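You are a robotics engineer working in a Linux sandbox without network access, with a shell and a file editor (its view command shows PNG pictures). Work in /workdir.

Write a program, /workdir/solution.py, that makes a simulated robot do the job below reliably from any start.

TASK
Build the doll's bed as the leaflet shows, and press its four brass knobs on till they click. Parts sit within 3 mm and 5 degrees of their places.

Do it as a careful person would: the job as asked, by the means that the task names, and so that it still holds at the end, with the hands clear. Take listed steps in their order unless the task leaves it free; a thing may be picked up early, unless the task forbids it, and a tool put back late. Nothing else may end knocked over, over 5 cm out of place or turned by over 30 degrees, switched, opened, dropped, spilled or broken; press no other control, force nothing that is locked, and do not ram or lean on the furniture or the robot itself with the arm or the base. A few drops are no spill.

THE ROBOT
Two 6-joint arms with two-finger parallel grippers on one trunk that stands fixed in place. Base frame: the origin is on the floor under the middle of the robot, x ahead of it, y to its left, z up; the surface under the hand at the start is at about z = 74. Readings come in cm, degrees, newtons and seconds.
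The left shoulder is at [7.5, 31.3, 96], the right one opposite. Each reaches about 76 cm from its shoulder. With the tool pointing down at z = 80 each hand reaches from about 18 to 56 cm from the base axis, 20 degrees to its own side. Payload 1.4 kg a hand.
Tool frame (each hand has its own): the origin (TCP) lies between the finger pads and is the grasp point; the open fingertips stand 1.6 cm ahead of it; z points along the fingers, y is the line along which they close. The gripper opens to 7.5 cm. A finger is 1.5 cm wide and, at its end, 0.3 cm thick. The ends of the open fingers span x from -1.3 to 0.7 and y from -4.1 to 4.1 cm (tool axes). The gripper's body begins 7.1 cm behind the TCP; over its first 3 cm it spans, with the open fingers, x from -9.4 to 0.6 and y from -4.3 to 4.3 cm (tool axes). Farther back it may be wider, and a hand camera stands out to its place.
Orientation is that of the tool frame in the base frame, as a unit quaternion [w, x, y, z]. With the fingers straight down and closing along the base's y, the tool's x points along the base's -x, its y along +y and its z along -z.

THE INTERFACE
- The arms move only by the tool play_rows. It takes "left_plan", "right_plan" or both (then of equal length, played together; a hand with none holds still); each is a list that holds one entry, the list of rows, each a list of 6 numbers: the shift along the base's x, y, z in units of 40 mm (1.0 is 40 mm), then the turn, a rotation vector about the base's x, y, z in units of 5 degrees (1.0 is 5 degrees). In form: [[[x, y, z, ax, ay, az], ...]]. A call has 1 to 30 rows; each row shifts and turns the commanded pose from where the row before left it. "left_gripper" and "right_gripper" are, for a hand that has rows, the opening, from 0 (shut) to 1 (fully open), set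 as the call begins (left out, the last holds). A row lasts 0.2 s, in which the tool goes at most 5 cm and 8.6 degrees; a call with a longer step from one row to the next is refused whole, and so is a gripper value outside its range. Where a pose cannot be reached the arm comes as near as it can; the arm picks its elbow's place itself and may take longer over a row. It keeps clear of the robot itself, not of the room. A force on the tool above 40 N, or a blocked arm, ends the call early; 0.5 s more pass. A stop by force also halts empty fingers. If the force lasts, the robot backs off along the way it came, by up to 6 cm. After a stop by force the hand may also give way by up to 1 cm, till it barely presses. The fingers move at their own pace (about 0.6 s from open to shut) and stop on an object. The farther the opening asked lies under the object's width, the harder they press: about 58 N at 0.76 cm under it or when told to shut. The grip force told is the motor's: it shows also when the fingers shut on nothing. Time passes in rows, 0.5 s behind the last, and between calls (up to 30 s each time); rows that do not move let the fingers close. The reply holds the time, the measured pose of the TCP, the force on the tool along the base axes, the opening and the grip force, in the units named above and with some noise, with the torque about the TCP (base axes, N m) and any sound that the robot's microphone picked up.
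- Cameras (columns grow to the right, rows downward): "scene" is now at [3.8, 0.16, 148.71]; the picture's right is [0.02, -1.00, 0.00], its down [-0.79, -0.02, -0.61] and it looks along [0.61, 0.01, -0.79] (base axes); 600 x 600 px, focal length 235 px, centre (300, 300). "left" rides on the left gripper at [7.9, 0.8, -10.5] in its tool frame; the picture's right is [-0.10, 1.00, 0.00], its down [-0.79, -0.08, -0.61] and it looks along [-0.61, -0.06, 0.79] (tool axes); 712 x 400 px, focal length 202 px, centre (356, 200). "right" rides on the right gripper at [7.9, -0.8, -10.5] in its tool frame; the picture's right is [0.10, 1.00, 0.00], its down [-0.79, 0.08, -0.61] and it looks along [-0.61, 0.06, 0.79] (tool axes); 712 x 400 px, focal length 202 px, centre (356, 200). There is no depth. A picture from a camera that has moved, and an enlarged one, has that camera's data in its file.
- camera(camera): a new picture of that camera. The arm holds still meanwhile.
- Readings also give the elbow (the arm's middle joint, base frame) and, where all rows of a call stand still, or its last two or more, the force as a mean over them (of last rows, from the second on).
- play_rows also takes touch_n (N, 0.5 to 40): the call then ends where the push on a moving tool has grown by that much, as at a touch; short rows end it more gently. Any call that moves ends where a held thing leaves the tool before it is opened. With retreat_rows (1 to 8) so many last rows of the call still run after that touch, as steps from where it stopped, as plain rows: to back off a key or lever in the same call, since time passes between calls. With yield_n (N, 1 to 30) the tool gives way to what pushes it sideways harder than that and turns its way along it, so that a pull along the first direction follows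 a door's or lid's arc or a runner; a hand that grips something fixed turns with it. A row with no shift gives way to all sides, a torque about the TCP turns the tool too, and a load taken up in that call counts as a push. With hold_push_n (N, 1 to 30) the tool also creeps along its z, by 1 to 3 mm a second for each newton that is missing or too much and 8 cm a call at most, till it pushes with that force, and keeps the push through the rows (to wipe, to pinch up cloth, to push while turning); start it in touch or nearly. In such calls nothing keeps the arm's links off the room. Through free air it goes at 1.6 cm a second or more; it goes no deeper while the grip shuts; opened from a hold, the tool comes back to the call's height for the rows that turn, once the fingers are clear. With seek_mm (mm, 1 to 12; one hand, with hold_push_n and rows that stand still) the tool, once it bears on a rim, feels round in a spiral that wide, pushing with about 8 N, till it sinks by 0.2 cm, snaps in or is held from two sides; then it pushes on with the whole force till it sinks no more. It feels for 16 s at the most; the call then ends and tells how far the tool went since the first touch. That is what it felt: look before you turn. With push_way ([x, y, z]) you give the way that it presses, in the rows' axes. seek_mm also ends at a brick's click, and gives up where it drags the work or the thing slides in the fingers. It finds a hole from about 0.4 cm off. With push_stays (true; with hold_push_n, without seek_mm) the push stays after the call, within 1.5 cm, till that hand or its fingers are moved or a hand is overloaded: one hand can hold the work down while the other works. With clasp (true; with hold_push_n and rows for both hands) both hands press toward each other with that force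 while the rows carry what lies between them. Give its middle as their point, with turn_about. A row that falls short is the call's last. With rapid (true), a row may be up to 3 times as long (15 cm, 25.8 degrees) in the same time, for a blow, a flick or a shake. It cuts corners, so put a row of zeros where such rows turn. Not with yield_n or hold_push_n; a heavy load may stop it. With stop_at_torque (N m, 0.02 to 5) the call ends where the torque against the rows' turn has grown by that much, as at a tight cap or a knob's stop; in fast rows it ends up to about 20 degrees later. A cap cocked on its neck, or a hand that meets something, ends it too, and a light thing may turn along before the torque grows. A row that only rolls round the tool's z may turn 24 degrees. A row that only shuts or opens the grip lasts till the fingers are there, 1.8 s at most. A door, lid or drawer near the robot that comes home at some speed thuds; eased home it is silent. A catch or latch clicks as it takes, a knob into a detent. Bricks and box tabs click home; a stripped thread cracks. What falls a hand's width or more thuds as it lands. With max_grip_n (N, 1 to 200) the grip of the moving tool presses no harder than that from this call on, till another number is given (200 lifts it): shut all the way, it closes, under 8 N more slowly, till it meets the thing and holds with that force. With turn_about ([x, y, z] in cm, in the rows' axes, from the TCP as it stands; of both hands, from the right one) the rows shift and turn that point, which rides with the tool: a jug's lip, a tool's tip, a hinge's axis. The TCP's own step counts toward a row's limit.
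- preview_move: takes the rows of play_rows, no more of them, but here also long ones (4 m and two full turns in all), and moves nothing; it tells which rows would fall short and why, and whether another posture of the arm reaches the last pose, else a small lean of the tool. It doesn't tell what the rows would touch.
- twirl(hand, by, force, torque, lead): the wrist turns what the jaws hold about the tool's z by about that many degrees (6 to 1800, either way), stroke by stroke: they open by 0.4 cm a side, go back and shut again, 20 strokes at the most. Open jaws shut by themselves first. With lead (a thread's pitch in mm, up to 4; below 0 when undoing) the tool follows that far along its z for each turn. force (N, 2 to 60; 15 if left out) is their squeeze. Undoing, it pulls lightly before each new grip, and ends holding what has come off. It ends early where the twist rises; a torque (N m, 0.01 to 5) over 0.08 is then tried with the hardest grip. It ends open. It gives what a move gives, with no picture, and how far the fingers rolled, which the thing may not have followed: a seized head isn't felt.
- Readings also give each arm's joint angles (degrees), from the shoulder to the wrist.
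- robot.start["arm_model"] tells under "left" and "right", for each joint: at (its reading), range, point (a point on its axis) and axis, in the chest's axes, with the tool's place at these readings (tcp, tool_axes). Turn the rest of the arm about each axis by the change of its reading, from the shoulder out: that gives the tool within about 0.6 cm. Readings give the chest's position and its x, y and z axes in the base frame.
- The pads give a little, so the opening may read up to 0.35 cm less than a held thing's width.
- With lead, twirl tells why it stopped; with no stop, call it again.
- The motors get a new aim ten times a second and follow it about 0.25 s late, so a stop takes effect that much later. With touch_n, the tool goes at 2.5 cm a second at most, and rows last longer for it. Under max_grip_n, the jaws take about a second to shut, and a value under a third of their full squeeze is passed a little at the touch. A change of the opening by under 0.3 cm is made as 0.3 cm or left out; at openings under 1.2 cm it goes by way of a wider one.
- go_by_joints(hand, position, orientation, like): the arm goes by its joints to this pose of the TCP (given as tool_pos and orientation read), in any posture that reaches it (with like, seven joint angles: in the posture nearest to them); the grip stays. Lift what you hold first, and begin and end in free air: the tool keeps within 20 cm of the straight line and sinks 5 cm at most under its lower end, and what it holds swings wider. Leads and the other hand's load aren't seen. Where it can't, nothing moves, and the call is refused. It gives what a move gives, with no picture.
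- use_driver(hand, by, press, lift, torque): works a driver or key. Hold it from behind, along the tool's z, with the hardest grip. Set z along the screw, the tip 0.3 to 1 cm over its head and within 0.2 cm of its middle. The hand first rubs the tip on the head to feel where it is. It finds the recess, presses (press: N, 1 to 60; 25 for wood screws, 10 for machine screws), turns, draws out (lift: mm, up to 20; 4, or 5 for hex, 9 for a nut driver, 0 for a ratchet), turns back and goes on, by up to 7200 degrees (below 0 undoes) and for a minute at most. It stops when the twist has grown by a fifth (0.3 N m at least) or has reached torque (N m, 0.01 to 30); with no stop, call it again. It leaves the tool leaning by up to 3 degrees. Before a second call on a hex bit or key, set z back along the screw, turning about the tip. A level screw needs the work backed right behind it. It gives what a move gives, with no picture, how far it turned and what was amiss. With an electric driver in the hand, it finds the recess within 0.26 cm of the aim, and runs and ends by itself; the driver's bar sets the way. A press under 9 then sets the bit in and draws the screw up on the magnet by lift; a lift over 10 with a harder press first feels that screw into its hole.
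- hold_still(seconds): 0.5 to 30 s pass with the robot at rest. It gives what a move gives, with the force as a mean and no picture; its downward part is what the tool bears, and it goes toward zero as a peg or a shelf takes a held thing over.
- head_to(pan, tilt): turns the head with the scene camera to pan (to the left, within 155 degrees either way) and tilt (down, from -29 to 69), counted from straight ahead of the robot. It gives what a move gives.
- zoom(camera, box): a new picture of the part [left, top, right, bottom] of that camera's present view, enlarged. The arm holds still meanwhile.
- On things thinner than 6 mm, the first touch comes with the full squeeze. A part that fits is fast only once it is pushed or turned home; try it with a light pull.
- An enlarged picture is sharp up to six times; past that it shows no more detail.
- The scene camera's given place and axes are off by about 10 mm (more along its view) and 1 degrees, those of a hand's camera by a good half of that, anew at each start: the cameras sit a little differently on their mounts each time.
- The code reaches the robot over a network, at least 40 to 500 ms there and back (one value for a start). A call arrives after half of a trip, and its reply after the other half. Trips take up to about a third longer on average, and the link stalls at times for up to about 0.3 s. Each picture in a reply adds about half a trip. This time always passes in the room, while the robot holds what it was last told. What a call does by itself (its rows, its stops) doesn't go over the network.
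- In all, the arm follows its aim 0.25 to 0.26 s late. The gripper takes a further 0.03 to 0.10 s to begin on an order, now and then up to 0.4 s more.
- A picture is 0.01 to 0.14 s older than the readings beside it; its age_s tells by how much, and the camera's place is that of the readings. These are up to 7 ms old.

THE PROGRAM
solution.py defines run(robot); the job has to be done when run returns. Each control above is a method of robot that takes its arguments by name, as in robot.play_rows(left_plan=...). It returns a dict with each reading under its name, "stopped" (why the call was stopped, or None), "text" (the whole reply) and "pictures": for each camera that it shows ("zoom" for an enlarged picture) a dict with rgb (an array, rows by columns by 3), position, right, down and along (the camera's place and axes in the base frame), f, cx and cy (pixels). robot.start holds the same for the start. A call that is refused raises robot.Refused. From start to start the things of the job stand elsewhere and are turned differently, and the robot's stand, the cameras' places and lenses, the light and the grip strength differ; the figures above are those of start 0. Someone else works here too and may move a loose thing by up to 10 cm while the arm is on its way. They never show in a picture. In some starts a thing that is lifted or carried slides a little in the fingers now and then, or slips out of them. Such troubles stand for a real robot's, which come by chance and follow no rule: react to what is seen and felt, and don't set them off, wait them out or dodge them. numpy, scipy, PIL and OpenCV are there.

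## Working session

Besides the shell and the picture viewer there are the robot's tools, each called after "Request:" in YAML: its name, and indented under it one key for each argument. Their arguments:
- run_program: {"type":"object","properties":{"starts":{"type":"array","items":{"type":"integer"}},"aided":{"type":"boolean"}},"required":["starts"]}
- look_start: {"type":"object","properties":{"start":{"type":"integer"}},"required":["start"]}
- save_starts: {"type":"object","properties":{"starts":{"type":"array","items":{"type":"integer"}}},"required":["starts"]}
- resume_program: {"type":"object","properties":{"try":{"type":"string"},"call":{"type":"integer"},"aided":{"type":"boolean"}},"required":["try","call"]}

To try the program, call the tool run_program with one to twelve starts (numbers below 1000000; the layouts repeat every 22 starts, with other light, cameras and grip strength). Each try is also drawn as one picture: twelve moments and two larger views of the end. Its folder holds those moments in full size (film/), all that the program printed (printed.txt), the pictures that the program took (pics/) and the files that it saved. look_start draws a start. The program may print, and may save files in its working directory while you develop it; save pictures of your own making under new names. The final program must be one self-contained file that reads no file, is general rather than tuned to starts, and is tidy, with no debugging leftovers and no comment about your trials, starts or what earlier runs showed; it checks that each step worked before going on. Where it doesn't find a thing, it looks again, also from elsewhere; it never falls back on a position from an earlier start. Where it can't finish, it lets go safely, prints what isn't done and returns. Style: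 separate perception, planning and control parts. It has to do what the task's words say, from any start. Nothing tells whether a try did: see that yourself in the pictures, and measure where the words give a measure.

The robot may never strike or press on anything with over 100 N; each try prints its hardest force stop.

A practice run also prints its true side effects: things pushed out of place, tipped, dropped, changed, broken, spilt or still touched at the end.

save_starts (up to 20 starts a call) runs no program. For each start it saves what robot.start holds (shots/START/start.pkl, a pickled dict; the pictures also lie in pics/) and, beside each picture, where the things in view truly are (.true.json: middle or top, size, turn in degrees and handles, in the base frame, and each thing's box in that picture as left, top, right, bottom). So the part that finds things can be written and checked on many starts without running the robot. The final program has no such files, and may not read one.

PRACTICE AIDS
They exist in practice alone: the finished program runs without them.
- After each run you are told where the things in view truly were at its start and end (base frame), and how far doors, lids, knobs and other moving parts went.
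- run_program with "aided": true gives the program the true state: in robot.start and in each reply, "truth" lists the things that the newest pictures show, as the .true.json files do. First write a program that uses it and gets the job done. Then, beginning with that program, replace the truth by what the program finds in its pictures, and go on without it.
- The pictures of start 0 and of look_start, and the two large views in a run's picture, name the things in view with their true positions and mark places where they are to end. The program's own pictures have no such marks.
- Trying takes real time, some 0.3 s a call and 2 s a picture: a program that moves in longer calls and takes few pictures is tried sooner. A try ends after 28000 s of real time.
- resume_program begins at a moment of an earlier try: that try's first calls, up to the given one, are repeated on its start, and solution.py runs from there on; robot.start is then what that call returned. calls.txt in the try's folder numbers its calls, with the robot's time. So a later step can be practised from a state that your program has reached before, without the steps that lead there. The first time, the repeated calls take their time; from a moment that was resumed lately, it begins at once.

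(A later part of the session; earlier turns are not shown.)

```bash
cd /workdir && cat src/i_hand.py src/j_job.py
```

```text
# ======================================================================================
# Control: what a hand does with a part
# ======================================================================================

JOINT_SETS = np.array(list(itertools.product((False, True), repeat=6))[1:])


def best_nudge(rows, miss):
    """The step of the fewest and steadiest joints that takes away a miss (in tolerances)."""
    def trial(used):
        own, step = rows[:, used], np.zeros(6)
        step[used] = np.linalg.solve(own.T @ own + 0.15 * np.eye(used.sum()), own.T @ miss)
        left = miss - rows @ step
        scatter = np.sum((own * Drive.SCATTER[used]) ** 2)
        return left @ left + scatter + 0.15 * step @ step + 100 * max(0, np.abs(left).max() - 0.7), step

    return min(map(trial, JOINT_SETS), key=first)[1]


class Hand:
    GATE, BITE, DROP = 0.4, 0.45, 0.17
    IN_GRIP = freedom((0.35, 0.06, 0.35), (0.8, 4, 0.8))
    BALL_IN_GRIP = freedom((0.25, 0.06, 0.25), 6)
    PRESS_STEPS = (12, 18, 24, 30, 35, 40, 46, 52)

    def __init__(self, world, planner, arm):
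        self.world, self.planner, self.arm, self.drive = world, planner, arm, arm.drive
        self.load, self.grasp = None, None

    # ---- moving -----------------------------------------------------------------------

    def _checked(self, stopped):
        """Takes in what a move did, and notices a lost part or a stop."""
        self.world.update()
        if self.load is not None and self.arm.opening < self.grasp.width - 0.45:
            part, self.load = self.load, None
            self.world.forget(part)
            raise Setback(f"the {part.kind} left the fingers")
        if stopped:
            raise Setback(f"the arm stopped: {stopped}")

    def _joints_for(self, pose):
        q = self.arm.calibration.solve(pose.p, pose.R)
        if self.arm.linkage.room(q) < 0.5:
            raise Setback("a pose is out of reach")
        return q

    def travel(self, goal, opening=None):
        """Goes round everything to these joint angles."""
        widest = max(opening or 0, self.arm.opening)
        route = self.arm.linkage.room(goal) > 0.5 and self.planner.route(self.arm, goal, widest, self.load)
        if not route:
            raise Setback("no way is clear")
        self._checked(self.drive.travel(route, opening))

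    def go_near(self, pose, opening=None):
        self.travel(self.planner.vantage(self.arm, pose, opening or self.arm.opening, self.load), opening)

    def glide(self, *poses, speed=1.1, opening=None):
        """Takes the tool along straight lines through these poses, by `speed` cm a row."""
        path = []
        for a, b in zip((self.arm.tool.pose, *poses), poses):
            shift, turn = a.gap_to(b)
            path += [self._joints_for(a.toward(b, share)) for share in eased(max(shift, turn / 4) / speed)]
        self._checked(self.drive.follow(path, opening))

    def rise(self, height):
        """Goes straight up, as far as the arm reaches."""
        tool = self.arm.tool.pose
        within = [pose for pose in (tool.shifted(EZ * height * share) for share in (1, 0.8, 0.6, 0.4))
                  if self.arm.linkage.room(self.arm.calibration.solve(pose.p, pose.R)) > 0.5]
        if within:
            self.glide(within[0])

    def rest(self):
        if np.abs(self.arm.q - rest_joints(self.arm)).max() > 5:
            self.travel(rest_joints(self.arm))

    def keep_watch(self, slot):
        """Turns the hand's camera on a joint that the other hand is about to fill."""
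        q = self.planner.lookout(self.arm, slot)
        route = q is not None and self.planner.route(self.arm, q, FULL_OPENING)
        if route:
            self._checked(self.drive.travel(route, FULL_OPENING))
            self.world.look(self.arm)

    def _motion(self, points):
        """How points that ride on the tool move for a degree of each joint."""
        J = self.arm.linkage.jacobian(self.arm.q + self.arm.calibration.error(self.arm.q))
        return J[:3].T + cross(J[3:].T[None], (points - self.arm.tool.pose.p)[:, None])

    def _miss(self, body, goal, keys, above=0.0):
        """How the joints move key points, and how far those are off, in tolerances.

        A body that is to wait `above` its goal has to be where the shoulder alone would take it there.
        """
        points = body.pose(keys[:, :3])
        motion, miss = self._motion(points), goal(keys[:, :3]) - points
        if above:
            slant = motion[:, 1] / motion[:, 1, 2:] - EZ
            miss = miss - slant * miss[:, 2:] + EZ * above
            motion = motion - slant[:, None] * motion[..., 2:]
        rows = np.swapaxes(motion @ goal.R / keys[:, None, 3:], 1, 2).reshape(-1, 6)
        return rows, (miss @ goal.R / keys[:, 3:]).ravel()

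    def error(self, body, goal, keys, above=0.0):
        return np.abs(self._miss(body, goal, keys, above)[1]).max()

    def steer(self, body, goal, keys, above=0.0, slack=1.0, tries=8):
        """Nudges the joints till a body is at its goal; returns how many nudges that took."""
        for count in range(tries):
            rows, miss = self._miss(body, goal, keys, above)
            if np.abs(miss).max() <= slack * (1 + 0.04 * count):
                return count
            self._checked(self.drive.follow([self.arm.q + best_nudge(rows / slack, miss / slack)]))
        return tries

    def _dip(self, body, level):
        """Takes a body's origin to a level by the shoulder alone, the steadiest way up or down."""
        sign = np.sign(level - body.pose.p[2])
        for _ in range(3):
            way = level - body.pose.p[2]
            if way * sign < 0.1:
                break
            step = way / self._motion(body.pose.p[None])[0, 1, 2]
            path = [self.arm.q + (0, step * share, 0, 0, 0, 0) for share in (0.5, 1)]
            self._checked(self.drive.follow(path, adapt=False))

    def _roomiest(self, poses, width, obstacles):
        """The opening that leaves the fingers most room about a part of this width, and that room."""
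        q = np.array([self.arm.calibration.solve(pose.p, pose.R) for pose in poses])
        openings = width + np.array([0.9, 1.2, 1.6, 2.1, 2.8])
        gaps = [min(np.nan_to_num(self.planner.clearance(self.arm, q, opening, obstacles, floor=False)).min(),
                    (opening - width) / 2) for opening in openings]
        return openings[np.argmax(gaps)], max(gaps)

    # ---- taking -----------------------------------------------------------------------

    def _approach(self, part, pick, span, lift):
        """Comes down till the open fingers stand about a part; where room is short, by stages."""
        poses = [pick.shifted(EZ * lift * share) for share in (0, 0.3, 0.6)]
        board = [self.world.board] * bool(part.corners()[:, 2].min() < self.world.BOARD_LEVEL - 0.5)
        opening, room = self._roomiest(poses, span, self.planner.obstacles(part) + board)
        if room < 0.05:
            raise Setback(f"the fingers have no room about the {part.kind}")
        stages = [min(lift, 3.2), 1.4] if room < 0.7 else []
        self.glide(pick.shifted(EZ * (lift - 0.6)), pick.shifted(EZ * (stages + [0])[0]), opening=opening)
        for height, below in zip(stages, stages[1:] + [0]):
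            self.steer(self.arm.tool, pick.shifted(EZ * height), FINGER_KEYS, slack=1.2, tries=3)
            self.glide(pick.shifted(EZ * below), speed=0.6)
        self.steer(self.arm.tool, pick, FINGER_KEYS, tries=4)
        if self.error(self.arm.tool, pick, FINGER_KEYS) > 2.5:
            self.rise(lift)
            raise Setback(f"something keeps the fingers from the {part.kind}")

    def _close_on(self, part, grasp, pick):
        self._checked(self.drive.grip(0))
        if not -0.4 < self.arm.opening - grasp.width < 0.35 and not (grasp.rough and self.arm.opening > 1):
            self._checked(self.drive.grip(grasp.span + 1.2))
            self.rise(self.planner.LIFT)
            raise Setback(f"the fingers didn't get the {part.kind}")
        off = self.arm.tool.pose.twist_to(pick).reshape(2, 3) @ self.arm.tool.pose.R
        part.parent, part.local = self.arm.tool, Pose(off[0] * (1, 0, 1), rot_vec(off[1] * EY)) @ grasp.local.inv
        part.doubt = self.BALL_IN_GRIP if part.kind == "knob" else self.IN_GRIP
        self.load, self.grasp = part, Grasp(grasp.local, min(grasp.width, self.arm.opening + 0.05), 0)

    def take(self, carry):
        part, grasp, lift = carry.part, carry.grasp, self.planner.LIFT
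        expected = part.pose
        self.go_near(carry.pick.shifted(EZ * lift), grasp.span + 2)
        if not self.world.inspect(part, self.arm):
            raise Setback(f"the {part.kind} isn't where it was")
        found = nearest_twin(part.kind, part.pose, expected)
        shift, turn = expected.gap_to(found)
        if shift > 2 or turn > 15:
            raise Setback(f"the {part.kind} lies otherwise than thought")
        pick = found @ expected.inv @ carry.pick
        self._approach(part, pick, grasp.span, lift)
        self._close_on(part, grasp, pick)
        self.rise(lift)

    def _reach_for(self, carry):
        """Brings the open fingers about a part of the bed; returns the tool's pose for it."""
        part, expected, lift = carry.part, carry.part.pose, self.planner.LOW_LIFT
        self.go_near(carry.pick.shifted(EZ * lift), carry.grasp.width + 2.4)
        if self.world.study(self.arm, part.corners()).quality(part) < self.world.POOR:
            if part.kind == "knob":
                self.world.forget(part)
            raise Setback(f"the {part.kind} isn't where it was put")
        pick = nearest_twin(part.kind, part.pose, expected) @ expected.inv @ carry.pick
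        self._approach(part, pick, carry.grasp.width, lift)
        self.steer(self.arm.tool, pick, FINGER_KEYS, slack=0.6, tries=4)
        return pick

    # ---- putting ----------------------------------------------------------------------

    def _tool_for(self, pose, height=0.0):
        return nearest_twin(self.load.kind, pose, self.load.pose).shifted(EZ * height) @ self.load.local.inv

    def bring(self, carry, height):
        """Carries the held part to some height over where it is to be let go."""
        tool = carry.release.shifted(EZ * height) @ self.load.local.inv
        shift, turn = self.arm.tool.pose.gap_to(tool)
        if norm((tool.p - self.arm.tool.pose.p)[:2]) < 1.5 and turn < 10:
            self.glide(tool)
        else:
            self.go_near(tool)

    def let_go(self, settled, height):
        """Opens the fingers and draws them up; the part is expected to come to rest at a pose."""
        part, tool = self.load, self.arm.tool.pose
        poses = [tool.shifted(EZ * height * share) for share in (0, 0.3, 0.6)]
        opening, _ = self._roomiest(poses, self.grasp.width, self.planner.obstacles(part))
        self.load = None
        part.place(settled)
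        part.doubt = looseness(part.kind, settled, self.world.board) * 0.4
        self._checked(self.drive.grip(opening))
        self.rise(height)

    def set_down(self, carry):
        part, lift = self.load, self.planner.LIFT
        self.bring(carry, lift)
        self.world.look(self.arm, {part: part.doubt})
        goal = self._tool_for(carry.release, 0.2)
        self.glide(goal.shifted(EZ * (lift - 1)), goal)
        self.steer(self.arm.tool, goal, FINGER_KEYS * (1, 1, 1, 2, 3, 1), tries=3)
        self.let_go(carry.settled, lift)

    def _study(self, slot):
        """Looks closely at the held part and its joint."""
        part = self.load
        focus = np.vstack([joint_points(part.kind, pose) for pose in (slot.gates[0], part.pose)])
        for leeway in (1, 3):
            fit = self.world.study(self.arm, focus, {part: part.doubt * leeway})
            if min(fit.quality(body) for body in [part] + [s.part for s in slot.supports]) > self.world.POOR:
                return
        raise Setback(f"the {part.kind} or its joint isn't where it should show")

    def _gate(self, slot, k):
        return nearest_twin(slot.kind, slot.gates[k], self.load.pose)

    def _line_up(self, slot, k):
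        """Brings the held part to wait just over a gate, till a look finds it there."""
        part, keys = self.load, JOINT_KEYS[slot.kind]
        lift, above = (EZ * self.DROP, 0) if part.family == "end" else (0, self.GATE)
        for _ in range(4):
            if self.steer(part, self._gate(slot, k).shifted(lift), keys, above):
                self._study(slot)
            if self.error(part, self._gate(slot, k).shifted(lift), keys, above) < 1.4:
                return

    def _enter(self, slot, k):
        """Lowers the held part a little way through a gate; returns whether it went in."""
        part = self.load
        self._dip(part, slot.gates[k].p[2] - self.BITE)
        self._study(slot)
        gate = self._gate(slot, k)
        off = (joint_points(part.kind, part.pose) - joint_points(part.kind, gate)) @ gate.R
        if off[:, 2].max() < -0.17 and np.abs(off[:, :2]).max() < 0.4:
            return True
        self._dip(part, gate.p[2] + self.GATE)
        self._study(slot)
        return False

    def _insert(self, slot):
        """Takes the held part from over its slot through all its gates; returns whether it went."""
        part, over = self.load, TOP[slot.kind] - ENTRY[slot.kind]
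        self._study(slot)
        self.glide(self._tool_for(slot.gates[0], over + 1.7), self._tool_for(slot.gates[0], over + 0.7))
        self._study(slot)
        if over:
            keys = JOINT_KEYS[slot.kind].copy()
            keys[:, 3:] = np.maximum(keys[:, 3:], 0.11)
            self.steer(part, self._gate(slot, 0).shifted(EZ * (over + 0.55)), keys, tries=5)
            self.glide(self._tool_for(slot.gates[0], self.GATE + 0.1), speed=0.5)
            self._study(slot)
        for k in range(len(slot.gates)):
            for _ in range(4):
                self._line_up(slot, k)
                if part.family == "end" or self._enter(slot, k):
                    break
            else:
                return False
        return True

    def seat(self, slot):
        """Puts the held part in its slot and lets go, or else lifts it clear; returns which."""
        part, inside = self.load, False
        try:
            inside = self._insert(slot)
        finally:
            if self.load is not None and not inside:
                self.rise(max(slot.pose.p[2] + HOVER[part.kind] - part.pose.p[2], 0.5))
        if inside:
            height = part.pose.p[2] - slot.pose.p[2]
            if height > 0.45 and part.family != "knob":
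                for level in np.linspace(height, 0.3, int(height / 3) + 2)[1:]:
                    self.glide(self._tool_for(slot.pose, level), speed=0.6)
            self.let_go(nearest_twin(part.kind, slot.pose, part.pose), self.planner.LIFT - 1.5 * (part.kind == "knob"))
        return inside

    # ---- working on the bed -----------------------------------------------------------

    def square(self, carry, slot):
        """Shifts the end in a slot sideways into line, by itself or by its panel."""
        part, end, before = carry.part, slot.part, carry.part.pose
        self._close_on(part, carry.grasp, self._reach_for(carry))
        part.place(nearest_twin(part.kind, part.pose, before), self.arm.tool)
        keys, height = JOINT_KEYS[end.kind], part.slot.pose.p[2] - slot.pose.p[2]
        try:
            for _ in range(5):
                self._study(part.slot)
                if abs(skew(slot)) < 0.07:
                    break
                play = end.pose.inv(part.pose.p)[0]
                self.steer(part, slot.pose @ Pose((play, 0, height + self.DROP)), keys, tries=4)
                end.local = end.local @ Pose(EX * (end.pose.inv(part.pose.p)[0] - play))
        finally:
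            if self.load is not None:
                self.let_go(flat_pose(*part.pose.p[:2], part.slot.pose.p[2], part.pose.yaw), self.planner.LIFT)

    def press(self, carry):
        """Takes a knob that stands on its peg from above and bears down on it till it clicks."""
        self._reach_for(carry)
        self._checked(self.drive.grip(0))
        if abs(self.arm.opening - carry.grasp.width) < 0.4:
            q, clicks = self.arm.q, self.world.link.clicks
            for newtons in self.PRESS_STEPS:
                stopped = self.drive.play([q + self.drive.centre + self.drive.bearing_down(q, newtons)] * 2)
                if stopped or self.world.link.clicks > clicks:
                    break
            self.drive.play(np.linspace(self.drive.aim, q + self.drive.centre, 4)[1:])
        self._checked(self.drive.grip(carry.grasp.width + 2))
        self.rise(self.planner.LOW_LIFT + 1)


# ======================================================================================
# The job
# ======================================================================================

class Job:
    SETBACKS, TRIES, PRESSES = 7, 24, 3
    SKEW, LAST_SKEW = 0.22, 0.14

    def __init__(self, robot):
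        link = Link(robot)
        self.world = World(link, [Drive(link, side) for side in ("left", "right")])
        self.planner = Planner(self.world)
        self.hands = {arm: Hand(self.world, self.planner, arm) for arm in self.world.arms}
        self.presses, self.clicked = collections.Counter(), set()

    def rest(self, but=None):
        for arm, hand in self.hands.items():
            if arm is not but:
                hand.rest()

    def hand(self, arm):
        """One arm's hand, with the other arm out of its way."""
        self.rest(but=arm)
        return self.hands[arm]

    def prepare(self):
        """Finds the board and the parts, and how the arms and their cameras truly stand."""
        world = self.world
        for arm in world.arms:
            arm.drive.anchor(arm.q - (0, 8, 0, 0, 0, 0))
            arm.drive.travel([rest_joints(arm)], FULL_OPENING)
        if not world.first_survey():
            raise Setback("the board isn't in sight")
        for arm in world.arms:
            side = np.sign(arm.linkage.base[1])
            for k, (x, y, z, yaw) in enumerate(((40, side * 10, 102, -side * 30),
                                                (42, np.clip(world.board.pose.p[1], -8, 8) + side * 28, 97, 0))):
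                self.hand(arm).travel(arm.calibration.solve(np.array([x, y, z]), leaning(10, yaw)))
                picture = world.link.picture(arm.side)
                if k == 0:
                    arm.fit_camera([world.start_pictures[arm.side], picture])
                view = View(picture, arm.camera)
                world.fit([view])
                world.find_missing(view)
        self.planner.choose_site()
        world.bed.local = self.planner.slots[0].pose.toward(self.planner.slots[1].pose, 0.5)

    def search(self, kind):
        """Looks for a missing part with each hand from above."""
        world = self.world
        for arm, y, x in itertools.product(world.arms, (30, 8, 52), (40, 28)):
            q = arm.calibration.solve(np.array([x, y * np.sign(arm.linkage.base[1]), 103]), leaning(5))
            if world.missing(kind) and arm.linkage.room(q) > 3 and self.planner.route(arm, q, arm.opening):
                self.hand(arm).travel(q)
                world.find_missing(world.look(arm), every_way=True)

    def take_stock(self):
        """After a setback: empties the hands, draws them back and checks where everything is."""
        for arm, hand in self.hands.items():
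            if hand.load is not None:
                hand.set_down(self.planner.put_aside(hand.load, arm))
        self.rest()
        self.world.survey()

    def move(self, carry, slot):
        """Takes a part to a free place, or to its slot while the other hand's camera watches."""
        hand = self.hand(carry.arm)
        hand.take(carry)
        if carry.settled is not None:
            hand.set_down(carry)
            return
        for attempt in range(4 if carry.part.family == "panel" else 2):
            hand.bring(carry, HOVER[slot.kind])
            for other in self.hands.values():
                if other is not hand and attempt == 0 and slot.kind != "tall end":
                    other.keep_watch(slot)
            if hand.seat(slot):
                break
        else:
            raise Setback(f"the {slot.name} doesn't go in")
        if not self.world.confirm(carry.part, slot, carry.arm):
            raise Setback(f"the {slot.name} isn't in its place")

    def make_room(self):
        """Moves one loose part out of the bed's way; returns whether there was one."""
        for part in filter(self.planner.in_the_way, self.world.loose()):
            slot = [slot for slot in self.planner.slots if slot.kind == part.kind][-1]
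            carry = self.planner.next_carry([part], slot, for_long=True)
            if carry:
                self.move(carry, slot)
                return True
        return False

    def fill(self, slot):
        """Makes one move toward filling a slot."""
        if slot is self.planner.slots[0] and self.make_room():
            return
        carry = self.planner.next_carry(self.world.loose(slot.kind), slot)
        if carry is None:
            self.search(slot.kind)
            raise Setback(f"no {slot.kind} was within reach")
        self.move(carry, slot)

    def square(self, slot):
        """Brings the short end back in line with the tall one."""
        panel = [other for other in self.planner.slots if other.kind == "short panel" and other.part]
        held = (panel + [slot])[0]
        carry = self.planner.handle(held.part)
        if carry is None:
            raise Setback(f"the {held.name} can't be reached")
        try:
            self.hand(carry.arm).square(carry, slot)
        finally:
            if held.part is not None and held.part.parent is None:
                self.world.confirm(carry.part, held, carry.arm)

    def press(self, slot):
        carry, clicks = self.planner.handle(slot.part), self.world.link.clicks
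        self.presses[slot] += 1
        if carry is None:
            raise Setback(f"the {slot.name} can't be reached from above")
        try:
            self.hand(carry.arm).press(carry)
        finally:
            if self.world.link.clicks > clicks:
                self.clicked.add(slot)
        self.world.study(carry.arm, slot.part.corners())

    def next_step(self):
        """The first thing that the bed still needs, as a method and a slot; or None."""
        slots = self.planner.slots
        empty = [slot for slot in slots if slot.part is None]
        for slot in slots:
            if slot.kind == "knob" and slot.part and slot not in self.clicked and self.presses[slot] < self.PRESSES:
                return self.press, slot
        if slots[0].part and slots[1].part and abs(skew(slots[1])) > (self.SKEW if empty else self.LAST_SKEW):
            return self.square, slots[1]
        return (self.fill, empty[0]) if empty else None

    def build(self):
        """Builds the bed in the leaflet's order, till it is done or a step has failed too often."""
        self.prepare()
        setbacks, tries, unsure = collections.Counter(), collections.Counter(), False
        while unsure or self.next_step():
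            stage = sum(slot.part is not None for slot in self.planner.slots)
            tries[stage] += 1
            if setbacks[stage] > self.SETBACKS or tries[stage] > self.TRIES:
                return
            try:
                if unsure:
                    self.take_stock()
                else:
                    step, slot = self.next_step()
                    step(slot)
                unsure = False
            except Setback as setback:
                print(f"Setback: {setback}.")
                setbacks[stage] += 1
                unsure = True

    def undone(self):
        """What the bed still lacks, in words."""
        slots = self.planner.slots
        if not slots:
            return ["nothing is built"]
        lacks = [f"the {slot.name} isn't in" for slot in slots if slot.part is None]
        lacks += [f"the {slot.name} hasn't clicked" for slot in slots
                  if slot.kind == "knob" and slot.part and slot not in self.clicked]
        askew = slots[0].part and slots[1].part and abs(skew(slots[1])) > 0.3
        return lacks + ["the bed is askew"] * bool(askew)

    def withdraw(self):
        """Leaves the hands empty and clear of the bed, as far as that can be done."""
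        for hand in self.hands.values():
            try:
                if hand.load is not None:
                    hand.set_down(self.planner.put_aside(hand.load, hand.arm))
                hand.rest()
            except Setback as setback:
                print(f"Setback: {setback}.")


def run(robot):
    job = Job(robot)
    try:
        job.build()
    except Setback as setback:
        print(f"Setback: {setback}.")
    job.withdraw()
    lacks = job.undone()
    print("Not done: " + "; ".join(lacks) + "." if lacks else "The bed is built and all four knobs have clicked.")
```

```bash
cd /workdir && cat src/e_world.py src/f_grasps.py
```

```text
# ======================================================================================
# Perception: the model of the world, kept up to date by looks
# ======================================================================================

class ArmModel:
    """Where one arm, its fingers and its camera truly stand."""

    def __init__(self, drive, picture):
        self.drive, self.side, self.linkage = drive, drive.side, drive.linkage
        self.calibration = Calibration(self.linkage)
        self.tool = Frame(self.linkage.pose(drive.q))
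        self.camera = Frame(self.tool.pose.inv @ camera_pose(picture), self.tool)
        self.fingers = {s: Frame(Pose(), self.tool, solid) for s, solid in FINGER_SOLIDS.items()}
        self.links = {k: Frame(Pose(), None, solid) for k, solid in LINK_SCREENS.items()}
        self.bodies = [*self.fingers.values(), *self.links.values(),
                       *(Frame(Pose(), self.fingers[s], solid) for s, solid in FINGER_FEET.items()),
                       Frame(Pose(), self.tool, PALM), Frame(Pose(), self.tool, CAMERA_MOUNT)]
        self.update()

    def update(self):
        self.q, self.opening = self.drive.q, self.drive.reading("width")
        places, axes = self.calibration.chain(self.q)
        self.tool.local = Pose(places[-1], axes[-1])
        for k, link in self.links.items():
            link.local = Pose(places[k], axes[k])
        for side, finger in self.fingers.items():
            finger.local = Pose((0, side * self.opening / 2, 0))

    def fit_camera(self, pictures):
        """Finds how the camera sits on the hand from the open fingers in its pictures."""
        views = [View(picture, self.camera) for picture in pictures]
        fit = Fit(views, self.fingers.values(), {self.camera: freedom(0.6, 0.4)}, spacing=5)
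        fit.search()
        fit.refine((5, 3, 2))


class World:
    """The board, the parts, the arms and the cameras. Places count from the board as first seen."""

    BOARD_LEVEL = 74.9
    WORK_AREA = box(-25, 23, -56, 62, -1, 5)
    BED_ROOM = box(-10, 10, -16, 16, 0, 14)
    POOR = 0.35

    def __init__(self, link, drives):
        self.link = link
        self.start_pictures = link.readings["pictures"]
        self.arms = [ArmModel(drive, self.start_pictures[drive.side]) for drive in drives]
        self.scene = Frame(camera_pose(self.start_pictures["scene"]))
        cameras = {"scene": self.scene, **{arm.side: arm.camera for arm in self.arms}}
        self.wide = {name: View(self.start_pictures[name], camera) for name, camera in cameras.items()}
        self.board = Frame(Pose(), None, SOLIDS["board"])
        self.bed = Frame(Pose())
        self.parts, self.holder, self.felt = [], None, {}

    def update(self):
        for arm in self.arms:
            arm.update()

    @property
    def things(self):
        return self.parts + [self.holder] * (self.holder is not None)

    @property
    def screens(self):
        return [body for arm in self.arms for body in arm.bodies]

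    def loose(self, kind=None):
        return [part for part in self.parts if part.slot is None and kind in (None, part.kind)]

    def missing(self, kind):
        return COUNTS[kind] - sum(part.kind == kind for part in self.parts)

    def held(self, body):
        return any(body.rides_on(arm.tool) for arm in self.arms)

    def forget(self, part):
        self.parts.remove(part)
        if part.slot:
            part.slot.part = None

    # ---- pictures ---------------------------------------------------------------------

    def _window(self, name, points, most):
        """The part of a camera's picture that holds these points; None where it is most of it."""
        wide = self.wide[name]
        points = points[wide.shows(points, -60)]
        if not len(points):
            return None
        pixels = np.clip(wide.project(points)[0], 0, wide.size)
        half = max(np.max(np.ptp(pixels, axis=0) / wide.size), 1 / most) * wide.size / 2
        middle = np.clip((pixels.min(0) + pixels.max(0)) / 2, half, wide.size - half)
        return np.r_[middle - half, middle + half] if half[0] < 0.4 * wide.size[0] else None

    def scene_view(self, points):
        return View(self.link.picture("scene", self._window("scene", points, 6)), self.scene)

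    def hand_view(self, arm, points=np.zeros((0, 3))):
        self.update()
        return View(self.link.picture(arm.side, self._window(arm.side, points, 3.5)), arm.camera)

    def overview(self, wide):
        """The whole work area, put together from enlargements of the scene camera."""
        strips = [self.board.pose(box(-25, 23, y, y + 43, -1, 5)) for y in (-57, -19, 19)]
        return mosaic([wide] + [self.link.picture("scene", self._window("scene", strip, 6)) for strip in strips],
                      self.scene)

    # ---- finding ----------------------------------------------------------------------

    def first_survey(self):
        """Finds the board, fits the scene camera to it, and finds the parts."""
        wide = self.link.picture("scene")
        green = green_view(wide, self.scene)
        self.board.local = guess_board(green, self.BOARD_LEVEL)
        free = {self.board: on_table(1.5, 1.5), self.scene: freedom((0, 0, 1.2), 1.0)}
        fit = Fit([green], [Frame(Pose(), self.board, SOLIDS["felt"])], free)
        fit.search()
        fit.refine((4, 3))
        view = self.overview(wide)
        if Fit([view], [self.board], free).refine((8, 5, 3)).quality() < 0.5:
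            return False
        self.find_missing(view)
        for end in self.loose("tall end"):
            end.local = nearest_twin(end.kind, end.pose, self.board.pose)
        free = {thing: thing.doubt for thing in self.things}
        Fit([view], self.things + [self.board], {**free, self.scene: freedom(0.3, 0.2)}, self.screens).refine()
        return True

    def survey(self):
        """Checks everything in an overview, and looks for the parts that aren't where they were."""
        view = self.overview(self.link.picture("scene"))
        self._follow_board(view)
        fit = self.fit([view], {self.bed: on_table(0.6, 2)})
        for part in self._strays(fit, 10) + [part for part in self.parts if part.slot and part.family == "end"
                                             and fit.seen(part) > 40 and fit.quality(part) < 0.3]:
            self.forget(part)
        self.find_missing(view, every_way=True)

    def _follow_board(self, view):
        """If the board has slid, so has what lies on it."""
        self.update()
        before = self.board.pose
        fit = Fit([view], [self.board], {self.board: on_table(0.5, 0.7)}, self.things + self.screens)
        fit.search()
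        if fit.refine().quality() < 0.5 or max(before.gap_to(self.board.pose)) < 0.2:
            fit.undo()
        for frame in self.things + [self.bed]:
            if frame.parent is None and floor_at(self.board, *frame.pose.p[:2]) == self.BOARD_LEVEL:
                frame.local = self.board.pose @ before.inv @ frame.local

    def _strays(self, fit, points):
        """The loose parts that should show in a fit's views but don't."""
        return [part for part in self.loose()
                if part.parent is None and fit.seen(part) >= points and fit.quality(part) < self.POOR]

    def _finder(self, view):
        if view.camera not in self.felt:
            self.felt[view.camera] = felt_colour(view, self.board)
        return Finder(view, self.board, self.things + self.screens, self.felt[view.camera])

    def find_missing(self, view, every_way=False):
        """Looks through one view for the parts whose places aren't known."""
        self.update()
        finder = self._finder(view)
        if not any(map(self.missing, COUNTS)) and self.holder:
            return
        low, high = self.WORK_AREA[0], self.WORK_AREA[-1]
        places = self.board.pose(np.mgrid[low[0]:high[0]:0.55, low[1]:high[1]:0.55, 0:1].reshape(3, -1).T)
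        places = places[view.shows(places, -20)][:, :2]
        for usual in (True, False) if every_way else (True,):
            for kind in filter(self.missing, COUNTS):
                rolls = ROLLS[family(kind)][:1] if usual else ROLLS[family(kind)][1:2]
                if usual or kind != "knob":
                    for part in finder.find(kind, self.missing(kind), places, rolls):
                        part.doubt = looseness(kind, part.pose, self.board) * 0.15
                        self.parts.append(part)
        panels = [part.pose for part in self.loose() if part.family == "panel" and part.pose.tilt < 20]
        if self.holder is None and len(panels) == 2:
            middle = (panels[0].p + panels[1].p) / 2
            self.holder = Part("holder", flat_pose(*middle[:2], self.board.pose.p[2], panels[0].yaw))

    # ---- tracking ---------------------------------------------------------------------

    def fit(self, views, suspects=None):
        """Fits the model to new views, and teaches the arms' calibrations by it.

        `suspects` are frames that may be off by more than usual. The bed keeps its shape
        unless it is one of them.
        """
        self.update()
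        suspects = suspects or {}
        for part in self.parts:
            if part.slot and part.family != "end" and not self.held(part):
                part.place(nearest_twin(part.kind, part.slot.pose, part.pose), part.parent)
        arms = [arm for arm in self.arms if any(view.camera is arm.camera for view in views)]
        things = [thing for thing in self.things if thing in suspects or not self.held(thing) and any(
            view.shows(thing.pose(thing.solid.balls[:, :3])).any() for view in views)]
        free = {thing: thing.doubt for thing in things if thing.slot is None or self.bed in suspects}
        free.update({self.bed: on_table(0.1, 0.3), self.scene: freedom(0.06, 0.04), **suspects})
        free.update({arm.tool: arm.calibration.doubt(arm.q) for arm in arms})
        scene, fit = self.scene.local, Fit(views, things + [self.board], free, self.things + self.screens)
        for arm in arms:
            fit.search_for(arm.tool, [body for body in fit.bodies if not self.held(body)],
                           [view for view in views if view.camera is arm.camera])
        for frame in suspects:
            fit.search_for(frame, [thing for thing in things if thing.rides_on(frame)])
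        if fit.refine((7, 4, 3)).quality() < self.POOR:
            fit.undo()
        else:
            for arm in arms:
                slot = fit.slots[arm.tool]
                arm.calibration.learn(arm.q, arm.tool.pose, fit.covariance[slot, slot])
        self.scene.local = scene
        self.update()
        return fit

    def look(self, arm, suspects=None):
        """Fits the model to a hand's picture, and has a survey settle what doesn't fit."""
        view = self.hand_view(arm)
        if self._strays(self.fit([view], suspects), 30):
            self.survey()
        return view

    def study(self, arm, focus, suspects=None):
        """Looks closely at points of the bed: from the hand, the head, and the other hand if it keeps watch."""
        views = [self.hand_view(arm), self.scene_view(np.vstack([focus, self.bed.pose(self.BED_ROOM)]))]
        for other in self.arms:
            about = (focus[:, None] + box(-1, 1, -1, 1, -1, 1) * (2 if other is arm else 5)).reshape(-1, 3)
            if (self._window(arm.side, about, 3.5) is not None if other is arm
                    else self.wide[other.side].shows(focus, 20).all()):
                views.append(self.hand_view(other, about))
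        return self.fit(views, {self.bed: on_table(0.2, 0.6), **(suspects or {})})

    def inspect(self, part, arm):
        """Looks from a hand how a loose part lies; returns whether it is still there."""
        about = part.corners(2.5)
        self.parts.remove(part)
        views = [self.hand_view(arm)]
        self.fit(views)
        views += [self.hand_view(arm, about)] if part.kind == "knob" else []
        finder = self._finder(views[-1])
        merit, pose = max(finder.weigh(part.kind, part.pose), finder.identify(part.kind, part.pose), key=first)
        if merit < 0.5:
            self.find_missing(views[0])
            return False
        part.local, leeway = pose, looseness(part.kind, pose, self.board)
        views += [self.scene_view(about)] if leeway[2].any() else []
        Fit(views, [part], {part: leeway}, self.things + self.screens, 5).refine((7, 4, 3))
        part.doubt = leeway * 0.15
        self.parts.append(part)
        return True

    def confirm(self, part, slot, arm):
        """Looks whether a part that was let go sits in its slot; if so, it joins the bed."""
        on_end = part.family in ("panel", "knob")
        part.place(part.pose, slot.supports[0].part if on_end else self.bed)
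        part.slot = slot.part = None
        tilt = 6 if part.kind == "knob" else np.degrees(0.7 / part.solid.radius)
        leeway = on_table(0.3, 2) if part.family == "end" else freedom((0.15, 0.15, 0.5), (tilt, tilt, tilt / 3))
        if self.study(arm, part.corners(), {part: leeway}).quality(part) < 0.4:
            self.forget(part)
            return False
        if not slot.holds(part.pose):
            part.place(part.pose)
            return False
        part.place(nearest_twin(part.kind, part.pose, slot.pose), part.parent)
        part.slot, slot.part = slot, part
        part.doubt = on_table(0.1, 0.35) if part.family == "end" else freedom(0.06, np.degrees(0.05 / part.solid.radius))
        return True


# ======================================================================================
# Planning: grasps, and the places of the parts in the bed
# ======================================================================================

class Grasp:
    """The tool's pose in a part's frame, and the part's width between the fingers.

    In a rough grasp the tool comes to another pose, `approach`, and the part turns as it is gripped.
    """

    def __init__(self, local, width, cost, approach=None, span=None):
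        self.local, self.width, self.cost, self.rough = local, width, cost, approach is not None
        self.approach, self.span = approach or local, span or width


def leaning(lean, yaw=0):
    """Tool axes that point down; a lean above zero lowers the camera's side."""
    return rot(EZ, yaw) @ rot(EY, 180 - lean)


def pinch(point, R, pad=(-0.3, 0, 0.5)):
    """The tool pose that brings a spot between the pads to a point."""
    return Pose(point - R @ pad, R)


def bar_grasps(section, alongs, leans, foot, reach, yaws=(0,)):
    """Grasps from above on a bar along x; the fingers end `foot` over its underside."""
    y0, y1, z0 = section
    for along, lean, yaw in itertools.product(alongs, leans, yaws):
        tool = pinch(np.array([along, (y0 + y1) / 2, 0]), leaning(lean, yaw), (-0.2, 0, 0.9))
        z, front, back = FINGER_CUTS[:3, :3].T
        lowest = tool(np.c_[np.r_[front, back], np.zeros(6), np.r_[z, z]])[:, 2].min()
        yield Grasp(tool.shifted(EZ * (z0 + foot - lowest)), y1 - y0, (lean / 45) ** 2 + (along / reach) ** 2)


def nearest_roll(kind, pose):
    return max(ROLLS[family(kind)], key=lambda roll: pose.R[2] @ rot(EX, roll)[2])


def grasps_of(kind, roll=0):
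    """The grasps on a part; for slats and rails, those from the side that lies on top."""
    solid, leans = SOLIDS[kind], (-30, -15, 0, 15, 30, 42)
    if kind in ("slat", "rail"):
        lying = Pose(R=rot(EX, roll))
        corners = lying(solid.corners)
        section = corners[:, 1].min(), corners[:, 1].max(), corners[:, 2].min()
        alongs = (0, -2, 2, -3.6, 3.6) if kind == "slat" else (0, -2.4, 2.4, -5, 5, -7.2, 7.2)
        foot = 0.8 if np.ptp(corners[:, 2]) > 2.5 else 0.35
        upright = bar_grasps(section, alongs, leans, foot, solid.high[0] / 2, (0, 180) if roll % 180 else (0,))
        return [Grasp(lying.inv @ grasp.local, grasp.width, grasp.cost) for grasp in upright]
    if kind == "knob":
        return [Grasp(pinch(np.zeros(3), leaning(lean), (-0.1, 0, 1.0)), 2.2, 0.3 * (lean / 90) ** 2)
                for lean in range(-180, 180, 15)]
    if family(kind) == "panel":
        shoulder, top, _ = PANELS[kind]
        return [Grasp(pinch(np.array([x, 0, shoulder + (top - shoulder) * np.sqrt(1 - (x / ARCH_HALF) ** 2) - 1.0]),
                            leaning(lean)), 0.6, (lean / 60) ** 2 + (x / 6) ** 2)
                for x in (0, -2, 2, -4, 4) for lean in (-45, -30, -15, 0, 15, 30, 42, 52, 62, 72, 82)]
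    post = np.array([-8.5, 0, POST_TOP[kind.split()[0]] - 1.4])
    return [*bar_grasps((-0.6, 0.6, BAR_BOTTOM), (0, 2.5), leans, 1.4, 6),
            *(Grasp(pinch(post, leaning(lean, yaw)), 2.2, 1 + (lean / 45) ** 2)
              for yaw in (0, 90, 180, 270) for lean in (-60, -45, -30, -15, 0, 15, 30, 45, 60))]


def rough_grasps(kind, roll):
    """Grasps askew, for parts that lie too far off or too close to something for a square one."""
    grasps = []
    if kind == "knob":
        for twist, lean in itertools.product((30, 60, 90, 120, 150, 210, 240, 270, 300, 330), (-15, 0, 15, 30)):
            tool = pinch(KNOB_BULK / 2, leaning(90) @ rot(EZ, twist) @ rot(EY, -lean), (-0.1, 0, 1.05))
            grasps.append(Grasp(tool, 2.8, 3 + (lean / 45) ** 2, tool, 3.2))
    elif kind in ("slat", "rail"):
        up = rot(EX, roll)[2]
        for grasp, (twist, slant) in itertools.product(grasps_of(kind, roll), (
                (0, 10), (0, -10), (0, 20), (0, -20), (20, 0), (-20, 0), (35, 0), (-35, 0), (35, 10), (-35, 10),
                (35, -10), (-35, -10))):
            tool = grasp.local.turned(rot(up, twist) @ rot(EX, slant), grasp.local((-0.2, 0, 0.9)))
            span = grasp.width + abs(twist) / 14
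            grasps.append(Grasp(grasp.local, grasp.width, grasp.cost + 1 + abs(twist) / 12 + abs(slant) / 6,
                                tool.shifted(up * abs(slant) * span * 0.006), span))
    return grasps


def pressing_grasps():
    """Deep grasps on an upright knob; at a slight lean the push goes through the wrist."""
    return [Grasp(pinch(np.zeros(3), leaning(lean), (-0.3, 0, 0.5)), 2.2, ((lean - 10) / 12) ** 2)
            for lean in (0, 5, 10, 15, 20, 27, 35)]


def symmetries(kind):
    """Turns under which a part looks the same, each with a cost; the tall end best keeps its facing."""
    return [(Pose(R=rot(EZ, yaw)), 4.0 * (kind == "tall end" and yaw > 0))
            for yaw in range(0, 360, 15 if kind == "knob" else 180)]


def nearest_twin(kind, pose, to):
    """The pose among a part's symmetric ones that is turned least from another."""
    if kind == "knob":
        return Pose(pose.p, swing(to.R[:, 2], pose.R[:, 2]) @ to.R)
    return min((pose @ turn for turn, _ in symmetries(kind)), key=lambda twin: twin.gap_to(to)[1])


def spanning(a, b):
    """The level pose midway between two points, with x from the first to the second."""
    return flat_pose(*(a + b) / 2, np.degrees(np.arctan2(b[1] - a[1], b[0] - a[0])))


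# Heights over its seat at which a part could first touch the bed, and at which it enters its joint.
TOP = {"tall end": 0.0, "short end": 0.0, "rail": 3.0, "slat": 1.2, "knob": PEG_HEIGHT,
       "tall panel": POST_TOP["tall"] - PANEL_Z, "short panel": POST_TOP["short"] - PANEL_Z}
ENTRY = {**TOP, "rail": 1.5, "slat": 0.6}
HOVER = {kind: height + 2.2 for kind, height in TOP.items()}

# How far the corners of a part that counts as seated may be off, along its axes.
SEATED = {"tall end": (1.0, 1.0, 0.3), "short end": (0.8, 0.3, 0.3), "rail": (0.3, 0.35, 0.35),
          "slat": (0.3, 0.3, 0.35), "knob": (0.4, 0.4, 0.55), **dict.fromkeys(PANELS, (0.4, 0.45, 0.4))}


def key_points(*rows):
    """Rows of a point and its tolerances along the same axes; a point off the middle has a twin."""
    rows = np.array([(*point, *tolerance) for point, tolerance in rows], float)
    return np.vstack([rows, (rows * (-1, -1, 1, 1, 1, 1))[rows[:, :2].any(1)]])


# What counts in lining up: the points that meet the joint, and one above them for the tilt.
FINGER_KEYS = key_points(((0, 1.5, 0.8), (0.2, 0.16, 0.18)), ((0, 0, -8), (0.6, 0.4, 9)))
JOINT_KEYS = {"tall end": key_points(((RAIL_X, 0, 0), (0.3, 0.08, 0.12)), ((0, 0, 7), (9, 0.2, 9))),
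              "short end": key_points(((RAIL_X, 0, 0), (0.07, 0.06, 0.12)), ((0, 0, 7), (9, 0.15, 9))),
              "rail": key_points(((END_SPACING / 2, 0, 0), (0.04, 0.11, 0.17)), ((0, 0, 3), (9, 0.15, 9))),
              "slat": key_points(((5.1, 0, 0), (0.11, 0.1, 0.2)), ((0, 0, 3), (9, 0.17, 9))),
              "knob": key_points(((0, 0, -KNOB_MIDDLE), (0.05, 0.05, 0.17)), ((0, 0, 3), (0.25, 0.25, 9))),
              **{kind: key_points(((7.8, 0, 0), (0.1, 0.04, 0.18)), ((0, 0, 10), (9, 0.3, 9))) for kind in PANELS}}


def joint_points(kind, pose):
    """The points at which a part at this pose meets its joint."""
    keys = JOINT_KEYS[kind]
    return pose(keys[keys[:, 5] < 1, :3])


class Slot:
    """One place in the bed: a point of the part that carries it, or the span between those of two."""

    STAGGER = 0.9

    def __init__(self, name, kind, supports, offset):
        self.name, self.kind, self.supports, self.offset = name, kind, supports, offset
        self.part = None

    @property
    def actual(self):
        return self.pose if self.part is None else self.part.pose

    @property
    def bearings(self):
        return [support.actual @ self.offset for support in self.supports] or [self.offset]

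    @property
    def pose(self):
        bearings = self.bearings
        return bearings[0] if len(bearings) == 1 else spanning(*(bearing.p for bearing in bearings))

    @property
    def gates(self):
        """The poses on its way down at which the part enters a joint.

        A rail slopes and enters the short end first, which then follows it to the right spacing.
        """
        pose, entry = self.pose, ENTRY[self.kind]
        if self.kind != "rail":
            return [pose.shifted(EZ * entry)]
        spare = (Pose.gap_to(*self.bearings)[0] - END_SPACING) / 2
        slope = rot(EY, -np.degrees(self.STAGGER / END_SPACING))
        return [pose @ Pose((end * spare, 0, entry - end * self.STAGGER / 2), slope) for end in (-1, 1)]

    def holds(self, pose):
        """Whether a part at this pose sits in the slot."""
        seat, corners = nearest_twin(self.kind, self.pose, pose), SOLIDS[self.kind].box()
        return bool(np.all(np.abs((pose(corners) - seat(corners)) @ seat.R) < SEATED[self.kind]))


def skew(slot):
    """How far the part in a slot stands to one side of it."""
    return slot.pose.inv(slot.part.pose.p)[0]


def bed_slots(site):
    """The slots in the leaflet's order, for a bed about a site whose y points to the tall end."""
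    tall = Slot("tall end", "tall end", [], site @ Pose(EY * END_SPACING / 2))
    short = Slot("short end", "short end", [tall], Pose(-EY * END_SPACING))
    ends = {"tall": tall, "short": short}
    rails = [Slot(f"{side} rail", "rail", [short, tall], Pose((x, 0, RAIL_Z)))
             for side, x in (("far", RAIL_X), ("near", -RAIL_X))]
    slats = [Slot(f"slat {k + 3}", "slat", rails[::-1], Pose((k * SLAT_PITCH, 0, SLAT_Z - RAIL_Z)))
             for k in (2, -2, 1, -1, 0)]
    panels = [Slot(f"{name} panel", f"{name} panel", [end], Pose(EZ * PANEL_Z)) for name, end in ends.items()]
    knobs = [Slot(f"{side} knob of the {name} end", "knob", [end], Pose((x, 0, POST_TOP[name] + KNOB_MIDDLE)))
             for side, x in (("far", PEG_X), ("near", -PEG_X)) for name, end in ends.items()]
    return [tall, short] + rails + slats + panels + knobs
```

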